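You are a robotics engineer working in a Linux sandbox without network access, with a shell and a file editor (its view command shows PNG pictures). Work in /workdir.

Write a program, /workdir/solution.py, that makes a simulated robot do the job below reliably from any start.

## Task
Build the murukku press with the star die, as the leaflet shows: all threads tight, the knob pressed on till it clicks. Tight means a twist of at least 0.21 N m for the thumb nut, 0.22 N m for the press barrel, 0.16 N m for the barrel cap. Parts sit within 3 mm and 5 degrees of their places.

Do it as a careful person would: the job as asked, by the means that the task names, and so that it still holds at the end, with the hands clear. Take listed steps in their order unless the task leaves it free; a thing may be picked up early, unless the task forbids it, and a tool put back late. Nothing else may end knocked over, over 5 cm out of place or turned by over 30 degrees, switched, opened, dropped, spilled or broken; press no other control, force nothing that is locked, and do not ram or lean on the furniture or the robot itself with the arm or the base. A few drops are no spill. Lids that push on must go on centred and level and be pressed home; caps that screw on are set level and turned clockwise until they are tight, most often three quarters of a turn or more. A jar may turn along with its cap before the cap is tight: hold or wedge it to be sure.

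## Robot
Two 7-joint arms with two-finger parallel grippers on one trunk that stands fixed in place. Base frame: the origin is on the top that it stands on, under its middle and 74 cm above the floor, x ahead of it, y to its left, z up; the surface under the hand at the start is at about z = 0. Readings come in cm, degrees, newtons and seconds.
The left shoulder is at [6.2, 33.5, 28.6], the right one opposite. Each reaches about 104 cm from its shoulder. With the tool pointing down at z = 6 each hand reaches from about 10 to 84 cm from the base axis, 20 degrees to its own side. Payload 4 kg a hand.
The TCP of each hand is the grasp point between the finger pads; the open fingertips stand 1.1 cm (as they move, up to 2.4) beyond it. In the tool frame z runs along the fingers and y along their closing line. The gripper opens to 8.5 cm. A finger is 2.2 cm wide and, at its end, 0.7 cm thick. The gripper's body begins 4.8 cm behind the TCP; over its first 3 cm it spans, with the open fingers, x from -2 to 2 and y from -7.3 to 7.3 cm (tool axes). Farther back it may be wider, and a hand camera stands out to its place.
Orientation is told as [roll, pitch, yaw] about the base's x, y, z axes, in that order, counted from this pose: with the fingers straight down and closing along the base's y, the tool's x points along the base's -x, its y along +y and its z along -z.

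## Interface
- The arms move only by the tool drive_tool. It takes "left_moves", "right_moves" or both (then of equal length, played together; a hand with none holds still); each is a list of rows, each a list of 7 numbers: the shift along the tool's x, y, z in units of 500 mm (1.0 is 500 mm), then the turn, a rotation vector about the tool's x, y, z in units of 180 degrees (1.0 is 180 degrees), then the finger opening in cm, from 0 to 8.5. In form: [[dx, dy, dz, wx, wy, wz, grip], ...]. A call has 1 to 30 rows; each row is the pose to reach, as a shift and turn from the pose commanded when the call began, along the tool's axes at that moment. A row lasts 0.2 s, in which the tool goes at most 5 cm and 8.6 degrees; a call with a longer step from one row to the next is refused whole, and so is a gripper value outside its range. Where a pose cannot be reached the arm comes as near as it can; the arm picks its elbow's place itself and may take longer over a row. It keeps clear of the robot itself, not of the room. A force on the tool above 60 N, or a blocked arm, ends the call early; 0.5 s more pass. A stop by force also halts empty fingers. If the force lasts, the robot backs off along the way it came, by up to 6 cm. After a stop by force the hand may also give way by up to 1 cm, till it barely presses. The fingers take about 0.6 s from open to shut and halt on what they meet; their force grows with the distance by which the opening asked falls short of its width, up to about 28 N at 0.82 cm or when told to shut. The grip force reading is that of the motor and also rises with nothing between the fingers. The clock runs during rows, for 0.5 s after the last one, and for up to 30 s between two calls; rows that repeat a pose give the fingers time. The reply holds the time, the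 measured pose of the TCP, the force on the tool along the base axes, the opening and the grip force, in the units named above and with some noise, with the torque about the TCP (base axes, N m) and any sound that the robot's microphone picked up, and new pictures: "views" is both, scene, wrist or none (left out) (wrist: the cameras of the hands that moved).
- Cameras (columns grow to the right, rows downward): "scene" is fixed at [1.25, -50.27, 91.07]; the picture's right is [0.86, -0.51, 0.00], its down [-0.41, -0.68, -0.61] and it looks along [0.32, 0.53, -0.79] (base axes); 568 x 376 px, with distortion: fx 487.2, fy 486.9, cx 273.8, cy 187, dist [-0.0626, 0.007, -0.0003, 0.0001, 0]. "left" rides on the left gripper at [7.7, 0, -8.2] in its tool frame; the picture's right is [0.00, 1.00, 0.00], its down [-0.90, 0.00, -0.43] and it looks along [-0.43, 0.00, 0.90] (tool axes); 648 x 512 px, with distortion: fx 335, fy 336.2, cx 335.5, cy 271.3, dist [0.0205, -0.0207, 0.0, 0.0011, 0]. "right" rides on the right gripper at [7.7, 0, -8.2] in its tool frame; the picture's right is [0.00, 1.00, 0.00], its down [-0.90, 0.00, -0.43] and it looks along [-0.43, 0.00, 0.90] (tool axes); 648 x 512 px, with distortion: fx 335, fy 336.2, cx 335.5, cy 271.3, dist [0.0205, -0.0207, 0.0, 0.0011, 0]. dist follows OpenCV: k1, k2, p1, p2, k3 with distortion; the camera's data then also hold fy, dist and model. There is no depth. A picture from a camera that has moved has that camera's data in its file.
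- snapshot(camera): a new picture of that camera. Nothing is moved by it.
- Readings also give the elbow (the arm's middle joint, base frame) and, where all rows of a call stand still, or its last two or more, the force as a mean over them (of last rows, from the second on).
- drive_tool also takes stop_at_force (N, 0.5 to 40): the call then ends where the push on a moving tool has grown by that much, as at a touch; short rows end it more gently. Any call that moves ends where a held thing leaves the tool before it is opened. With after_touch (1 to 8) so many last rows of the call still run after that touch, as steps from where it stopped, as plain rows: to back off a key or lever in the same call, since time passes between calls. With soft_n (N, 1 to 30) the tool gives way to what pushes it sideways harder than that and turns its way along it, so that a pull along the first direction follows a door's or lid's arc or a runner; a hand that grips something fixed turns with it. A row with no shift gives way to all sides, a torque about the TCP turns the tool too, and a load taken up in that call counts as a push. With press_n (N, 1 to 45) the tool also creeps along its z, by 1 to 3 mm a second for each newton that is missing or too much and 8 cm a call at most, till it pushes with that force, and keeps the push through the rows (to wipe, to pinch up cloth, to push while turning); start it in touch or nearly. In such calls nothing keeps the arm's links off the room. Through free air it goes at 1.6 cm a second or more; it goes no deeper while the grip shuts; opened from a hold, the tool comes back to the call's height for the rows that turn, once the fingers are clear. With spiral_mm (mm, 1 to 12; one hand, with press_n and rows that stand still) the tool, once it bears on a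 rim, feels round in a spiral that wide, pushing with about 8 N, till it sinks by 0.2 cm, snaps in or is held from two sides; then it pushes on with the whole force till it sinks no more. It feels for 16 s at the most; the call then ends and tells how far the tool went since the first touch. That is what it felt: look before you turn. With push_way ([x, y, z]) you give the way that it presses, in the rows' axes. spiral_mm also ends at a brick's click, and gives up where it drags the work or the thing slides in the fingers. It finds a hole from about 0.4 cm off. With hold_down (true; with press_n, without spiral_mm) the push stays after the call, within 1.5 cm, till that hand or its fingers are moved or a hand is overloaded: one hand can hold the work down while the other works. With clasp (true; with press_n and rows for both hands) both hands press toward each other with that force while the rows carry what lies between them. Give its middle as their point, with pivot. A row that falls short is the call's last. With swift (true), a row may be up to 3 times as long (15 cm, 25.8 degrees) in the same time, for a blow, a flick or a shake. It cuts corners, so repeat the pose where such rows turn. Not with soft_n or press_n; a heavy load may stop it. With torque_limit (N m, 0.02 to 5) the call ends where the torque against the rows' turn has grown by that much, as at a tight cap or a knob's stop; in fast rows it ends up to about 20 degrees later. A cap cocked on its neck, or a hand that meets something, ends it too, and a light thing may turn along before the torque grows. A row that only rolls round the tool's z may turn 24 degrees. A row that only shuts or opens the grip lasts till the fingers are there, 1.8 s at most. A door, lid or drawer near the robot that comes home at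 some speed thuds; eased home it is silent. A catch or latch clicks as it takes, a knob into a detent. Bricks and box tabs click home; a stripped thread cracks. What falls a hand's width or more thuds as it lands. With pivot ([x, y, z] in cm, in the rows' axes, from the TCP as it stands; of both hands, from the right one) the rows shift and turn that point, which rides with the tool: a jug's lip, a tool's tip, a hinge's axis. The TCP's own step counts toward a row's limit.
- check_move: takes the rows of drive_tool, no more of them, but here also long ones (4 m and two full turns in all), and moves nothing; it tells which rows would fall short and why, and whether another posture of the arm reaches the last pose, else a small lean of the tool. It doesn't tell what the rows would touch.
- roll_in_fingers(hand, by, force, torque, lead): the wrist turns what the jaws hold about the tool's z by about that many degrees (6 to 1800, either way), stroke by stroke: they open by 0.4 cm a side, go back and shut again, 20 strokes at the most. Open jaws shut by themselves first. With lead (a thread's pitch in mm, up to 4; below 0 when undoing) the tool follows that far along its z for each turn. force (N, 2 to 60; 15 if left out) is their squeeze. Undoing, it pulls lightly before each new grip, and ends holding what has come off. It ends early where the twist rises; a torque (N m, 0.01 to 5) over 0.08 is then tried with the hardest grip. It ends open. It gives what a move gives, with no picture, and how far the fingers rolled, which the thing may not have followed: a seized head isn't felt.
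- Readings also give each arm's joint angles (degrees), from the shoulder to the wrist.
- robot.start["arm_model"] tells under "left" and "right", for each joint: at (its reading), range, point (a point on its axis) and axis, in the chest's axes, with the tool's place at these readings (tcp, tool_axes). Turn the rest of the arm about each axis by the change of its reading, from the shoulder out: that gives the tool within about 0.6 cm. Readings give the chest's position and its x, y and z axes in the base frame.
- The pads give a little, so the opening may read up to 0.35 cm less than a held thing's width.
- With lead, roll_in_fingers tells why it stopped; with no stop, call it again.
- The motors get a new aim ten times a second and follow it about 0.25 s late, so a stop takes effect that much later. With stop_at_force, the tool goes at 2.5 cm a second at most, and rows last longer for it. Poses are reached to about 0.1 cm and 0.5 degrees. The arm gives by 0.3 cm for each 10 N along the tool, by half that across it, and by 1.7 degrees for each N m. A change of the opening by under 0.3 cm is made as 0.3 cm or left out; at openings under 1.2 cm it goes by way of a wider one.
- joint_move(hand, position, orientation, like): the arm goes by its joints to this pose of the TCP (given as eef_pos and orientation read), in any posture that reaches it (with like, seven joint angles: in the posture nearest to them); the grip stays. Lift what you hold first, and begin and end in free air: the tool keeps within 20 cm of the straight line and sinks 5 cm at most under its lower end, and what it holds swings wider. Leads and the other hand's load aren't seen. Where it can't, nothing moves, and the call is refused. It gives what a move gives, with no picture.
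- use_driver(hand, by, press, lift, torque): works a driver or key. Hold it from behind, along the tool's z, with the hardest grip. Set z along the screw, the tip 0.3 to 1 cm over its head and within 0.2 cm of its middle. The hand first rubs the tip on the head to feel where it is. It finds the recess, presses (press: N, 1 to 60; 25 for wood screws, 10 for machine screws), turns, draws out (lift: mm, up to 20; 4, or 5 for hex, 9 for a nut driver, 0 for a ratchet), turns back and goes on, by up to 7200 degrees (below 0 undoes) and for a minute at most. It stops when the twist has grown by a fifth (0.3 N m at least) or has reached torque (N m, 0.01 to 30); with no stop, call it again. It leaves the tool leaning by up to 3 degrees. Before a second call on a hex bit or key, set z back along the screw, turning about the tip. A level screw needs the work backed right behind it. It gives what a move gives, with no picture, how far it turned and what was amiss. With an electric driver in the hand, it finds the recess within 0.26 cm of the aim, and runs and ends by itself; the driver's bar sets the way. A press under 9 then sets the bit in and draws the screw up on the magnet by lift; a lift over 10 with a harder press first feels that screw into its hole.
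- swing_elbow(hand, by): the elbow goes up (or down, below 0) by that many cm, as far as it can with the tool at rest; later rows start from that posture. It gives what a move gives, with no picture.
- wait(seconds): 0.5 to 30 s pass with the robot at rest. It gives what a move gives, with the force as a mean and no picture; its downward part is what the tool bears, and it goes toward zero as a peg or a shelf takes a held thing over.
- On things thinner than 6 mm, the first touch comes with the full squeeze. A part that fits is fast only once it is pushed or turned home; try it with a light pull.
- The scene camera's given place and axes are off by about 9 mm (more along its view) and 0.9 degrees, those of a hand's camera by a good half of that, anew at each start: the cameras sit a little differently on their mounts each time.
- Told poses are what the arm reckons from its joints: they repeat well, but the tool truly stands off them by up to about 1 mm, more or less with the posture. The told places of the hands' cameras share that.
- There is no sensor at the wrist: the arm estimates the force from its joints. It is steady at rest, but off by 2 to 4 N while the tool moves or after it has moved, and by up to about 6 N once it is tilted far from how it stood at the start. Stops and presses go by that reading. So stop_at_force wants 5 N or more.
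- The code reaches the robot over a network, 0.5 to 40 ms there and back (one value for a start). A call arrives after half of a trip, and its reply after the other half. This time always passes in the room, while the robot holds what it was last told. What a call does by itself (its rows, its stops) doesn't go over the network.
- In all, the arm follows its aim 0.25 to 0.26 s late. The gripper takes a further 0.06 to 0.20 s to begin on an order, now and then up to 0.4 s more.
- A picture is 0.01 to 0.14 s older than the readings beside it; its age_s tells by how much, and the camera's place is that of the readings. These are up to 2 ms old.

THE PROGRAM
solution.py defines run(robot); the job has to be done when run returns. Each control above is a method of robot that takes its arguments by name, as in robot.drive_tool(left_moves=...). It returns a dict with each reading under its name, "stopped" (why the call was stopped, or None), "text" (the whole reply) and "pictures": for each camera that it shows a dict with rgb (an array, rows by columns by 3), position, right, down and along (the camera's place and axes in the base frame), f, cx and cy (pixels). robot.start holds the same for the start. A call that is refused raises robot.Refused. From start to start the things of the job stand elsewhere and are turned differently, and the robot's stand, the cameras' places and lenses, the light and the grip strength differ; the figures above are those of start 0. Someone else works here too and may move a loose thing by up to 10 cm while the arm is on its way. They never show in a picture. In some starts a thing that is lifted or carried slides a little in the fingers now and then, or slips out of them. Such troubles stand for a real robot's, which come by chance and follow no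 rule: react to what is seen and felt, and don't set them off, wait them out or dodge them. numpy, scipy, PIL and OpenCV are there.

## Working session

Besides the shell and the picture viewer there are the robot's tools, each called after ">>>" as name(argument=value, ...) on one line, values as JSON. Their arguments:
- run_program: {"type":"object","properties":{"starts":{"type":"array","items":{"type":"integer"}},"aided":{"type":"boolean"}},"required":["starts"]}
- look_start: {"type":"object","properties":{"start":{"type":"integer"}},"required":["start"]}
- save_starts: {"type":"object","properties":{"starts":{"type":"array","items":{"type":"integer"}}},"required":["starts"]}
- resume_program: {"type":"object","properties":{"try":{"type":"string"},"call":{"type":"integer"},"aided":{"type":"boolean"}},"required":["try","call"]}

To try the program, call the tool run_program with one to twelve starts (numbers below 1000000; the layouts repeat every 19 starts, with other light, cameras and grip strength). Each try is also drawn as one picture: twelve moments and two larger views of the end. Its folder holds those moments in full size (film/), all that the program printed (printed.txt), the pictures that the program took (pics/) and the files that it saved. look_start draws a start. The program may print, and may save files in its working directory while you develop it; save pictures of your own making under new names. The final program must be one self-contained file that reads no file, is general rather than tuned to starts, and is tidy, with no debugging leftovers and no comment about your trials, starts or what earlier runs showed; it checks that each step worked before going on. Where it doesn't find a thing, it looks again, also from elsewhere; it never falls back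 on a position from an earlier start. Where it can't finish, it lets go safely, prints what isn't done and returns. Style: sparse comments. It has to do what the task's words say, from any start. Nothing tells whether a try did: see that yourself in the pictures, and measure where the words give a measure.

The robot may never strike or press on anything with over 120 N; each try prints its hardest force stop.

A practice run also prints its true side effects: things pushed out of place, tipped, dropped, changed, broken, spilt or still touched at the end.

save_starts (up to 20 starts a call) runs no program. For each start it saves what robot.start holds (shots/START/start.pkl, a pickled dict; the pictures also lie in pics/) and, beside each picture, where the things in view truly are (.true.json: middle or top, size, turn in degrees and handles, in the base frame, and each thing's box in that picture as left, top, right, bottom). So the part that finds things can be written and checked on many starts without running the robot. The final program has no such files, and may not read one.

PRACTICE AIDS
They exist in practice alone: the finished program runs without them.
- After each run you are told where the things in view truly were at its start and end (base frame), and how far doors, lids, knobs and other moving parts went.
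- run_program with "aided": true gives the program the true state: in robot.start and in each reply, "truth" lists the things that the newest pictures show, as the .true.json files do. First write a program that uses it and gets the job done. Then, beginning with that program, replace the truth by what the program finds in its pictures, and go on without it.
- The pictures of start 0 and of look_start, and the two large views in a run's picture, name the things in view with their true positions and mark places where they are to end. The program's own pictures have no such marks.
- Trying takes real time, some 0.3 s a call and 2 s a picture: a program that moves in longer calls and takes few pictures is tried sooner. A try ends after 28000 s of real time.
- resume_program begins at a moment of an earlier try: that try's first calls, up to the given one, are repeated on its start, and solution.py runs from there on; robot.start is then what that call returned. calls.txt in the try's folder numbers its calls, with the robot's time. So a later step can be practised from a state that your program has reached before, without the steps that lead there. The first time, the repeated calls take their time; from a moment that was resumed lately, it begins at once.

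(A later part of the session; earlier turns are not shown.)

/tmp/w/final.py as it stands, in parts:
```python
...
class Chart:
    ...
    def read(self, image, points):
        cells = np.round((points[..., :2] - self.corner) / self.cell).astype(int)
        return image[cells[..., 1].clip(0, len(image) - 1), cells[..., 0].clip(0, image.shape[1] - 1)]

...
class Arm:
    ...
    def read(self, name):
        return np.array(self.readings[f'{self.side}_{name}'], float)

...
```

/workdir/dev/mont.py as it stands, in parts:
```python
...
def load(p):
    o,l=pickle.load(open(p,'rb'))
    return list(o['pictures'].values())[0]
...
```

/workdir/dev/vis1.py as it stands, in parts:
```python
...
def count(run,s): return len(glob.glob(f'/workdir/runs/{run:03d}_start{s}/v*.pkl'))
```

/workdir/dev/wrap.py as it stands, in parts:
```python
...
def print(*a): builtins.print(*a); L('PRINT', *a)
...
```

```bash
cd /workdir && for s in 38 39 40 41 45 46 47 48 53 54 55; do echo -n "$s "; sed -n '/===== cap/,$p' runs/015_start$s/log.txt | grep -B1 -m1 "^lower" | cut -c1-260 | sed -E 's/.*\} (\[[^]]*\]) \[[^]]*\] (F \[[^]]*\]) g [^ ]+ \[[^]]*\] ?(.{0,7}).*/\1 \2 \3/; s/lower base moved \[[^]]*\]//' | tr '\n' ' '; echo; done;  sed -n '/===== cap/,$p' runs/015_start38/log.txt | sed -n '25,75p' | grep -v "l drive  \|joint" | cut -c1-200
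```

```text
38 [39.06 -9.94 16.52] F [-1.5 -0.7 -0.4]    bottom [39.06 -9.94 14.45] seat [39.07 -9.93 14.8 ] 
39 [28.98 20.05 16.68] F [ 1.7 -0.7 -1.9]    bottom [28.97 20.02 14.45] seat [28.97 20.09 14.8 ] 
40 [38.97 20.01 16.5 ] F [-0.9 -0.8 -0.3]    bottom [38.96 20.05 14.41] seat [38.98 20.05 14.8 ] 
41 [ 39.06 -10.05  16.91] F [-2.3  1.  -0.1] stopped  bottom [ 39.03 -10.04  14.8 ] seat [ 39.04 -10.06  14.8 ] 
45 [ 38.87 -10.04  16.86] F [ 1.1 -1.7 -1.8] stopped  bottom [ 38.91 -10.02  14.74] seat [ 38.9  -10.03  14.8 ] 
46 [ 28.95 -10.09  16.89] F [ 3.   0.5 -1.8] stopped  bottom [ 28.93 -10.08  14.78] seat [ 28.95 -10.07  14.8 ] 
47 [28.92 19.91 16.88] F [-0.2  0.5 -3.8] stopped  bottom [28.93 19.95 14.78] seat [28.93 19.97 14.8 ] 
48 [ 33.97 -15.02  16.9 ] F [-0.6 -0.5  3.3] stopped  bottom [ 33.99 -15.03  14.74] seat [ 34.02 -15.03  14.8 ] 
53 [35.02 -4.01 16.88] F [-0.2 -1.1 -3.3] stopped  bottom [35.01 -4.03 14.75] seat [35.03 -4.02 14.8 ] 
54 [24.01 10.02 16.85] F [-0.8 -2.7 -2.4] stopped  bottom [23.99 10.04 14.78] seat [24.01 10.02 14.8 ] 
55 [23.99  5.07 16.6 ] F [-0.5 -1.6 -2.1]    bottom [23.98  5.04 14.45] seat [23.96  5.05 14.8 ] 
  t981.1 r1193 l drive {'stop_at_force': 14} [39.06 -9.94 16.51] [  0.2   0.  134.4] F [-1.2 -0.1  1.2] g 6.62 [52 38  0 78  0 63 -6]  
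  t1030.3 r1300 l roll_ {'by': 720, 'torque': 0.25, 'lead': 2.0} [39.06 -9.94 16.26] [  0.1  -0.6 -45.7] F [-0.6  0.   1.6] g 7.13 [ 27  48 -49  78  37  70 146]  {'fingers rolled': 720.0, 'strokes': 5
  t1031.8 r1302 l drive {'stop_at_force': 14} [39.05 -9.93 16.47] [ -0.2   0.2 -45.6] F [ 0.1 -0.5  0.8] g 7.13 [ 27  48 -50  77  36  72 147]  
  t1090.3 r1434 l roll_ {'by': 720, 'torque': 0.25, 'lead': 2.0} [39.08 -9.92 16.35] [ -0.3   0.2 -46. ] F [-0.5 -1.1 -0.2] g 7.16 [ 26  49 -51  77  38  72 147]  {'fingers rolled': 720.0, 'strokes': 5
  t1091.8 r1436 l drive {'stop_at_force': 14} [39.03 -9.99 16.45] [  0.1   0.4 -46. ] F [-1.  -1.4 -0.6] g 7.16 [ 27  49 -51  76  38  73 146]  
  t1150.0 r1545 l roll_ {'by': 720, 'torque': 0.25, 'lead': 2.0} [ 39.01 -10.01  16.48] [  0.4  -0.2 -46. ] F [-0.5 -0.6  1.2] g 7.06 [ 27  48 -51  77  38  72 146]  {'fingers rolled': 720.0, 'strokes'
  t1151.5 r1547 l drive {'stop_at_force': 14} [39.14 -9.85 16.44] [ -0.2   0.2 -45.9] F [ 0.5 -0.3  2.3] g 7.06 [ 26  49 -52  77  38  72 146]  
  t1209.7 r1647 l roll_ {'by': 720, 'torque': 0.25, 'lead': 2.0} [39.01 -9.94 16.41] [ -0.1   0.1 -46.1] F [-1.6 -1.2  0. ] g 7.06 [ 26  49 -52  77  38  72 146]  {'fingers rolled': 720.0, 'strokes': 5
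  t1211.2 r1648 l drive {'stop_at_force': 14} [39.01 -9.94 16.41] [ -0.1   0.1 -46.2] F [-1.8 -1.1  0. ] g 7.06 [ 26  49 -52  77  38  72 146]  
  t1269.4 r1752 l roll_ {'by': 720, 'torque': 0.25, 'lead': 2.0} [39.04 -9.94 16.32] [  0.3   0.2 -46.4] F [ 0.1  0.3 -1.3] g 7.06 [ 27  49 -52  77  39  72 146]  {'fingers rolled': 720.0, 'strokes': 5
  t1270.9 r1753 l drive {'stop_at_force': 14} [39.04 -9.93 16.4 ] [ -0.2   0.  -46.4] F [ 0.1  0.  -0.9] g 7.06 [ 26  49 -52  77  38  72 146]  
  t1329.1 r1857 l roll_ {'by': 720, 'torque': 0.25, 'lead': 2.0} [ 39.   -10.04  16.4 ] [  0.1   0.  -46.4] F [-0.7  0.1 -0.2] g 7.06 [ 27  49 -52  77  38  72 146]  {'fingers rolled': 720.0, 'strokes'
  t1330.6 r1858 l drive {'stop_at_force': 14} [39.04 -9.95 16.51] [  0.1   0.  -46.3] F [-1.4  0.2 -0.1] g 7.06 [ 26  49 -52  77  38  72 146]  
  t1388.8 r1959 l roll_ {'by': 720, 'torque': 0.25, 'lead': 2.0} [ 38.98 -10.02  16.34] [  0.1  -0.2 -46.3] F [-1.1 -1.1 -0.5] g 7.06 [ 27  49 -52  77  39  72 146]  {'fingers rolled': 720.0, 'strokes'
PRINT cap: it does not come tight
===== cap
look 49 peer [([38.9, -10.0, 15.2], 0)]
look 50 peer [([38.9, -10.0, 15.2], 0)]
look 51 peer [([38.9, -10.0, 15.2], 0)]
seek True [38.95 -9.98 15.29] 0 0.78
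look 52 reach_seat [([38.9, -10.0, 15.2], 0)]
  t1430.9 r1999 l drive {'stop_at_force': 14} [38.99 -9.98 16.44] [  0.2   0.  179.9] F [-0.2 -0.2  0.4] g 8.53 [ 53  38   1  79  -1  63 -52]  
  t1480.1 r2090 l roll_ {'by': 720, 'torque': 0.25, 'lead': 2.0} [39.05 -9.94 16.36] [ 0.5  0.  -0.3] F [ 0.6 -0.9  0.7] g 7.06 [ 31  46 -42  77  31  69 105]  {'fingers rolled': 720.0, 'strokes': 5}
  t1481.6 r2091 l drive {'stop_at_force': 14} [39.03 -9.99 16.46] [-0.5 -0.1 -0.3] F [ 0.3 -1.2 -0.4] g 7.06 [ 30  45 -42  78  31  68 106]  
  t1539.5 r2191 l roll_ {'by': 720, 'torque': 0.25, 'lead': 2.0} [39.03 -9.9  16.32] [-0.2  0.9 -0.7] F [-1.4  0.  -0.3] g 7.06 [ 30  46 -42  77  30  69 107]  {'fingers rolled': 720.0, 'strokes': 5}
  t1541.1 r2192 l drive {'stop_at_force': 14} [ 38.95 -10.04  16.53] [-0.3 -0.2 -0.7] F [-1.  -0.1  0.6] g 7.06 [ 31  45 -42  78  30  68 106]  
  t1599.3 r2291 l roll_ {'by': 720, 'torque': 0.25, 'lead': 2.0} [ 39.02 -10.02  16.38] [ 0.  -0.2 -0.9] F [0.  0.1 1.2] g 7.06 [ 31  45 -41  77  30  68 106]  {'fingers rolled': 720.0, 'strokes': 5}
  t1600.9 r2292 l drive {'stop_at_force': 14} [39.08 -9.88 16.5 ] [ 0.3  0.2 -0.9] F [0.6 0.9 0.9] g 7.06 [ 31  45 -41  77  30  69 107]  
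  t1659.1 r2394 l roll_ {'by': 720, 'torque': 0.25, 'lead': 2.0} [ 39.04 -10.01  16.4 ] [ 0.6  0.1 -1.1] F [-0.1 -0.1  0.1] g 7.06 [ 31  45 -41  76  30  69 107]  {'fingers rolled': 720.0, 'strokes': 5
  t1660.6 r2395 l drive {'stop_at_force': 14} [38.96 -9.95 16.37] [ 0.2  0.3 -1.1] F [ 0.6 -0.2  0.1] g 7.06 [ 31  45 -41  77  30  69 107]  
  t1718.8 r2492 l roll_ {'by': 720, 'torque': 0.25, 'lead': 2.0} [ 39.02 -10.07  16.42] [ 0.6  0.5 -1.1] F [0.8 0.  0.4] g 7.06 [ 31  46 -41  76  30  70 107]  {'fingers rolled': 720.0, 'strokes': 5}
  t1720.3 r2493 l drive {'stop_at_force': 14} [ 39.01 -10.    16.44] [ 0.   0.  -1.2] F [ 0.5 -1.5  0.6] g 7.06 [ 31  45 -41  77  30  68 107]  
```

```bash
cd /workdir && for s in 38 39 40 55 41 45 46 47 48 53 54; do echo -n "$s "; sed -n '/===== cap/,$p' runs/015_start$s/log.txt | grep -B4 -m1 "^lower" | cut -c1-260 | sed -E "1d;3d; s/.* ([lr]) drive.*\} (\[[^]]*\]) (\[[^]]*\]) (F \[[^]]*\]) g ([^ ]+) \[[^]]*\] ?(.{0,17}).*/\1 \3 g\5 \6/; s/lower base moved//; s/bottom.*//" | tr '\n' ' '; sed -n '/===== plunger/,$p' runs/015_start$s/log.txt | grep -m1 "^confirm" | cut -c16-; done; for s in 40 56; do echo "-- $s"; sed -n '/===== thumb/,/===== star/p' runs/015_start$s/log.txt | grep -B3 -A2 -E "^lower|^seek|^confirm" | grep -vE "look .* peer|joint|^--|drive  " | cut -c1-150 | sed -E 's/^  t[^ ]+ r[^ ]+//' | tail -42 | head -34; done
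```

```text
38 hold cap [ 0.06 -0.   -0.11] [ 0.1  0.2 -0. ] 0.8 l [  0.2   0.  134.4] g5.69    [0.1  0.01 0.  ]   [ 38.92 -10.02   7.72] 0.4 0.69
39 hold cap [ 0.05 -0.01  0.06] [-0.1  0.7 -0. ] 0.7 r [ -0.2  -0.6 -90.5] g5.68    [-0.03 -0.   -0.  ]   [28.84 20.17  7.6 ] 0.5 0.76
40 hold cap [ 0.02 -0.   -0.04] [0.  0.2 0. ] 0.89 r [  0.3   0.  -75. ] g5.67    [ 0.03  0.03 -0.  ]   [38.97 20.11  7.65] 0.0 0.84
55 hold cap [-0.01  0.03 -0.01] [-0.   0.2 -0. ] 0.79 l [  0.1  -0.1 150.4] g5.64    [ 0.02 -0.04  0.  ]   [23.96  4.99  7.68] 0.1 0.53
41 hold cap [ 0.04 -0.01 -0.05] [-0.5 -0.1 -0. ] 0.76 r [  -0.6   -0.1 -134.7] g5.68 stopped in row 30  [ 0.02 -0.04  0.  ]   [ 39.09 -10.04   7.68] 0.1 0.61
45 hold cap [-0.    0.05 -0.02] [ 0.1 -0.  -0. ] 0.73 r [  0.   0. -75.] g5.67 stopped in row 30  [-0.04  0.05  0.  ]   [ 38.84 -10.02   7.69] 0.3 0.78
46 hold cap [-0.01 -0.02 -0.04] [ 0.1  0.2 -0. ] 0.84 r [   0.    -0.1 -105. ] g5.66 stopped in row 30  [-0.02 -0.03  0.  ]   [ 28.87 -10.05   7.64] 0.2 0.77
47 hold cap [ 0.07  0.   -0.05] [-0.1  0.3  0. ] 0.78 r [  -0.2   -0.5 -105.1] g5.68 stopped in row 30  [-0.04 -0.01  0.  ]   [28.96 19.95  7.47] 0.3 0.57
48 hold cap [ 0.02  0.03 -0.03] [ 0.1  0.  -0. ] 0.8 r [   0.     0.1 -105.1] g5.67 stopped in row 30  [ 0.01  0.02 -0.  ]   [ 34.02 -15.13   7.59] 0.3 0.69
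53 hold cap [ 0.01  0.02 -0.03] [ 0.1  0.  -0. ] 0.76 l [   0.     0.  -179.7] g5.65 stopped in row 30  [ 0.01  0.02 -0.  ]   [35.1  -4.06  7.57] 0.3 0.75
54 hold cap [ 0.   -0.   -0.06] [ 0.1  0.3 -0. ] 0.78 l [ -0.1  -0.3 150.4] g5.69 stopped in row 30  [0.02 0.01 0.  ]   [24.   10.08  7.64] 0.1 0.66
-- 40
seek True [47.63 23.62  0.8 ] 0 0.89
look 22 fetch [([47.6, 23.7, 0.8], 180), ([25.7, 52.6, 0.8], 0)]
seek True [47.6  23.64  0.8 ] 0 0.89
look 27 fetch [([47.6, 23.7, 0.8], 180), ([25.7, 52.6, 0.8], 0)]
seek True [47.52 23.68  0.8 ] 0 0.88
look 32 fetch [([47.6, 23.7, 0.8], 180), ([25.7, 52.6, 0.8], 0)]
seek True [47.54 23.68  0.8 ] 0 0.9
look 37 fetch [([47.6, 23.7, 0.8], 180), ([25.7, 52.6, 0.8], 0)]
hold thumb nut [-0.24 -0.02  0.48] [-0.1  0.  -0. ] 0.61
 l drive {'stop_at_force': 7} [39.08 12.93 10.93] [ -0.1   0.1 134.9] F [ 1.6  1.5 -2.2] g 2.97 [ 32  26   1 114  -1  39  15]  
lower base moved [-0.02  0.03 -0.  ] bottom [39.01 13.03  7.69] seat [38.98 13.03  8.05]
 l drive {'stop_at_force': 14} [38.97 13.01 10.28] [ -0.1   0.1 134.9] F [ 1.9  2.7 -1.2] g 3.88 [ 32  27   1 115  -1  38  15]  
seek True [38.96 13.09  8.19] 175 0.76
look 43 fetch [([39.0, 13.1, 8.1], 180), ([25.7, 52.6, 0.8], 0)]
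hold thumb nut [-0.06  0.01  0.05] [-0.1  0.7  0. ] 0.89
 r drive {'stop_at_force': 7} [39.   13.07 10.88] [   0.1   -0.6 -120.2] F [-0.3  1.   0.8] g 2.9 [54 46 -1 75  1 60  5] stopped in row 
lower base moved [-0.02 -0.    0.  ] bottom [38.97 12.99  8.05] seat [38.98 12.99  8.05]
 r drive {'stop_at_force': 14} [39.03 12.93 10.36] [   0.3   -0.1 -120.2] F [-0.2  1.2  0.4] g 3.92 [54 46 -1 77  1 58  5]  
look 47 confirm [([39.0, 13.0, 8.1], 0), ([25.7, 52.6, 0.8], 0)]
confirm thumb nut [38.97 13.01  7.34] 0.7 0.84
===== thumb nut
hold thumb nut [-0.01 -0.   -0.  ] [-0.1 -0.2 -0. ] 0.89
 l drive {'stop_at_force': 7} [38.9  26.99 10.86] [ -0.2   0.1 179.8] F [ 1.3  1.8 -0.4] g 2.9 [  9  22  -1 124   1  34 -11] stopped in
lower base moved [-0.01 -0.01  0.01] bottom [38.95 27.    8.11] seat [38.97 26.98  8.05]
 l drive {'stop_at_force': 14} [38.94 26.98 10.34] [ -0.2   0.1 179.8] F [ 1.5  2.2 -1. ] g 3.92 [  9  22  -1 124   1  34 -11]  
look 51 confirm [([39.0, 13.0, 8.1], 0), ([39.0, 27.0, 8.1], 0)]
confirm thumb nut [39.   26.97  7.27] 0.6 0.81
===== star die
-- 56
seek True [15.89 -3.11  0.8 ] 0 0.91
look 22 fetch [([15.9, -3.2, 0.8], 0), ([47.1, 18.1, 0.8], 0)]
hold thumb nut [-0.05 -0.04  0.08] [-0.2 -0.1 -0. ] 0.77
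 l drive {'stop_at_force': 7} [27.96 -3.98 10.86] [ -0.1   0.  135.2] F [ 1.4 -1.   5.1] g 2.97 [ 59  31   0 106   0  43 -15]  
lower base moved [-0.02  0.03  0.  ] bottom [27.97 -3.93  7.99] seat [28.03 -3.92  8.05]
 l drive {'stop_at_force': 14} [28.01 -3.96 10.37] [ -0.2   0.  135.3] F [-1.8 -2.7 -0.5] g 3.88 [ 59  31   0 106   0  42 -15]  
look 25 confirm [([28.0, -4.0, 8.1], 0), ([47.1, 18.1, 0.8], 0)]
confirm thumb nut [28.02 -4.    7.24] 0.5 0.64
===== thumb nut
seek True [51.69 13.21  0.8 ] 0 0.86
look 31 fetch [([28.0, -4.0, 8.1], 0), ([51.7, 13.1, 0.8], 180)]
hold thumb nut [-0.28 -0.03  0.57] [-0.   0.4  0. ] 0.62
 l drive {'stop_at_force': 7} [42.15 -3.83 11.02] [  -0.1   -0.5 -149.5] F [ 1.3 -3.5 -1. ] g 2.97 [ 45  40   0  88  -1  53 -75]  
lower base moved [-0.08  0.03  0.  ] bottom [41.94 -3.91  7.69] seat [41.97 -3.91  8.05]
 l drive {'stop_at_force': 14} [41.92 -3.91 10.33] [  -0.1    0.  -149.5] F [ 1.8 -2.4  1.2] g 3.88 [ 46  40   1  89   0  52 -76]  
seek True [42.04 -3.91  8.33] 1 0.68
look 37 reach_seat [([28.0, -4.0, 8.1], 0), ([42.0, -4.0, 8.1], 180)]
seek True [41.97 -3.97  8.31] 1 0.69
seek True [42.06 -3.99  8.24] 179 0.74
look 45 fetch [([28.0, -4.0, 8.1], 0), ([42.0, -4.1, 8.1], 180)]
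hold thumb nut [-0.1  -0.05  0.09] [-0.2  0.6  0. ] 0.85
 l drive {'stop_at_force': 7} [42.   -4.02 10.84] [  0.1  -0.6 135.2] F [ 1.4 -2.7  0.8] g 3.01 [45 40 -1 88  1 53 -1] stopped in row 1
lower base moved [-0.06  0.    0.  ] bottom [41.95 -3.91  7.98] seat [41.99 -3.93  8.05]
 l drive {'stop_at_force': 14} [41.97 -3.91 10.39] [  0.2   0.  135.2] F [ 2.  -3.1 -0.1] g 3.88 [45 40 -1 89  1 52 -1]  
look 49 confirm [([28.0, -4.0, 8.1], 0), ([42.0, -4.0, 8.1], 0)]
confirm thumb nut [42.02 -3.99  7.32] 0.0 0.67
===== star die
```

```bash
cd /workdir && export OMP_NUM_THREADS=1 OPENBLAS_NUM_THREADS=1 && cat > /tmp/w/t5.py <<'EOF'
exec(open('/workdir/dev/vis1.py').read())
ims=[];lab=[]
for run,s in [(15,s) for s in (38,39,40,55,41,45,46,47,48,53,54)]+[(11,7),(11,23)]:
    out=[]; 
    for n in range(10,count(run,s)+1):
        d=pickle.load(open(f'/workdir/runs/{run:03d}_start{s}/v{n:03d}.pkl','rb'))
        if d['step']==4 and d['who'] in('pick','hand_over','lower','confirm'):
            t=[t for t in d['truth'] if t['name']=='press barrel']
            if t:
                out.append((d['who'],t[0]['tilt'],t[0]['yaw']))
                if d['who']=='pick': out.append(round(d['rd'][d['side']+'_orientation'][2]))
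                if d['who']=='hand_over': last=t[0]
    print(s,*out)
print(last)
EOF
python3 /tmp/w/t5.py | cut -c1-420
```

```text
38 ('pick', 90, -88.0) -88 ('hand_over', 90, 90.0) ('lower', 180, 176.0) ('confirm', 180, 166.0)
39 ('pick', 90, 140.0) 140 ('hand_over', 135, 91.0) ('lower', 180, 180.0) ('confirm', 180, 171.0)
40 ('pick', 90, 170.0) 170 ('hand_over', 135, 130.0) ('lower', 180, -180.0) ('confirm', 180, 171.0)
55 ('pick', 90, -176.0) -176 ('hand_over', 135, -90.0) ('lower', 179, 91.0) ('confirm', 180, 81.0)
41 ('pick', 90, 28.0) -152 ('hand_over', 45, -89.0) ('lower', 1, -120.0) ('confirm', 0, -130.0) ('pick', 0, -130.0) -164 ('lower', 0, -130.0) ('confirm', 0, -129.0)
45 ('pick', 90, -102.0) 78 ('hand_over', 45, 70.0) ('lower', 0, 121.0) ('confirm', 0, 111.0)
46 ('pick', 90, -124.0) 56 ('hand_over', 45, 89.0) ('lower', 0, 149.0) ('confirm', 0, 140.0)
47 ('pick', 90, 9.0) -171 ('hand_over', 45, 90.0) ('lower', 0, 180.0) ('confirm', 0, 169.0)
48 ('pick', 90, -57.0) 123 ('hand_over', 45, 90.0) ('lower', 1, -60.0) ('confirm', 0, -70.0)
53 ('pick', 90, 73.0) -107 ('hand_over', 45, -69.0) ('lower', 0, -121.0) ('confirm', 0, -130.0)
54 ('pick', 90, -167.0) 13 ('hand_over', 45, 150.0) ('lower', 0, 180.0) ('confirm', 0, 170.0)
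7 ('pick', 90, -102.0) -102 ('pick', 90, -102.0) 78 ('hand_over', 45, 69.0) ('lower', 1, 180.0) ('confirm', 0, 175.0)
23 ('pick', 90, 120.0) -60 ('hand_over', 45, -96.0) ('lower', 1, -124.0) ('confirm', 0, -128.0)
{'name': 'press barrel', 'centre': [53.0, 12.0, 8.7], 'size': [4.8, 4.8, 7.5], 'yaw': -96.0, 'tilt': 45, 'foot_top_z': [4.3, 13.2]}
```

```bash
cd /workdir; ls; ls runs | tail -30; wc -l src/*.py
```

```text
dev
my
pics
runs
shots
solution.py
src
src_v1
start0
010_start1
010_start12
010_start15
010_start18
010_start3
010_start7
010_start9
011_start0
011_start15
011_start16
011_start18
011_start23
011_start3
011_start7
011_start8
012_start15
013_start15
014_start0
015_start38
015_start39
015_start40
015_start41
015_start45
015_start46
015_start47
015_start48
015_start53
015_start54
015_start55
015_start56
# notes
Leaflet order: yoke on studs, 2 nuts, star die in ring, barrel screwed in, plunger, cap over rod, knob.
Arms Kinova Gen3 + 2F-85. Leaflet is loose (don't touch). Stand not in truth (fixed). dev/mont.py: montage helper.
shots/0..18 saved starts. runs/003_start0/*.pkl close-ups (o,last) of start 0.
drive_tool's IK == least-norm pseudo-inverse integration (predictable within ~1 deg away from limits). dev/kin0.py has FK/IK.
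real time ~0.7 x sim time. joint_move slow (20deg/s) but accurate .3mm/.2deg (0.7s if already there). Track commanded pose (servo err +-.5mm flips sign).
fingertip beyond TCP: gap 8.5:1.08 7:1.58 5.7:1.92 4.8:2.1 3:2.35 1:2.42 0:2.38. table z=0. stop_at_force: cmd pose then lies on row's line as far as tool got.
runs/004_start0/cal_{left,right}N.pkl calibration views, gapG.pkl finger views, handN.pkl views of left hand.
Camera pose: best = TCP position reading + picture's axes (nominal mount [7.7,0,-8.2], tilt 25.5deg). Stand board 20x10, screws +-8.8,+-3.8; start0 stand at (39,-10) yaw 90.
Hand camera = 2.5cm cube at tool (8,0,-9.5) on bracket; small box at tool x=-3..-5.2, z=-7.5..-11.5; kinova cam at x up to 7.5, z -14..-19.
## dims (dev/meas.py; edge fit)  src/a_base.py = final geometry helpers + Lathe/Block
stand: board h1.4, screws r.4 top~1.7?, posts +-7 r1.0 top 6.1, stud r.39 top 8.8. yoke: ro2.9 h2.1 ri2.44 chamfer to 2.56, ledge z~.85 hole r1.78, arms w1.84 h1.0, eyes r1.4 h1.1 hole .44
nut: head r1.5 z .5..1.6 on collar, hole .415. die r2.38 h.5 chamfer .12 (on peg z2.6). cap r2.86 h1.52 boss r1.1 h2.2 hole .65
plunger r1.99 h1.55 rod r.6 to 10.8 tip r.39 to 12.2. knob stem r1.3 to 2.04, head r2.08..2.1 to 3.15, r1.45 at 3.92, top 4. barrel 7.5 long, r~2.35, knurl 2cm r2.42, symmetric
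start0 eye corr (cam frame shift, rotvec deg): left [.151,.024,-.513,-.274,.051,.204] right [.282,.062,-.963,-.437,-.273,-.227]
## mechanics (dev/script0.py = scripted test helper; run 005)
post top 6.2; yoke on posts: bottom 6.2. nut slides down to bottom z=8.05, then lead 1.25mm to 7.3 (6 turns). roll_in_fingers: 180deg strokes, 14deg/s net, orientation drifts 1deg/2turns.
spiral reply: stopped='...it sank and bears again, or is held from two sides; the commanded pose is now the measured one'
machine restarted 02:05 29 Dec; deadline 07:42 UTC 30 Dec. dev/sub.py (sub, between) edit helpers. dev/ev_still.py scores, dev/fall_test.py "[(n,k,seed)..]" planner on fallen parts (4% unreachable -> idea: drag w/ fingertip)
done: glide, depth mask, rounded rims, push() for knob, undo jammed thread, still_there bar .4
run 015 (aided full, 38 39 40 41 45 46 47 48 53 54 55 56): 7 built; 38,39,40,55 cap never reports torque; 56 barrel dropped->floor, nut no torque
  185 src/a_base.py
  152 src/b_parts.py
  249 src/c_vision.py
  193 src/d_arm.py
  129 src/e_room.py
  632 src/f_job.py
 1540 total
```

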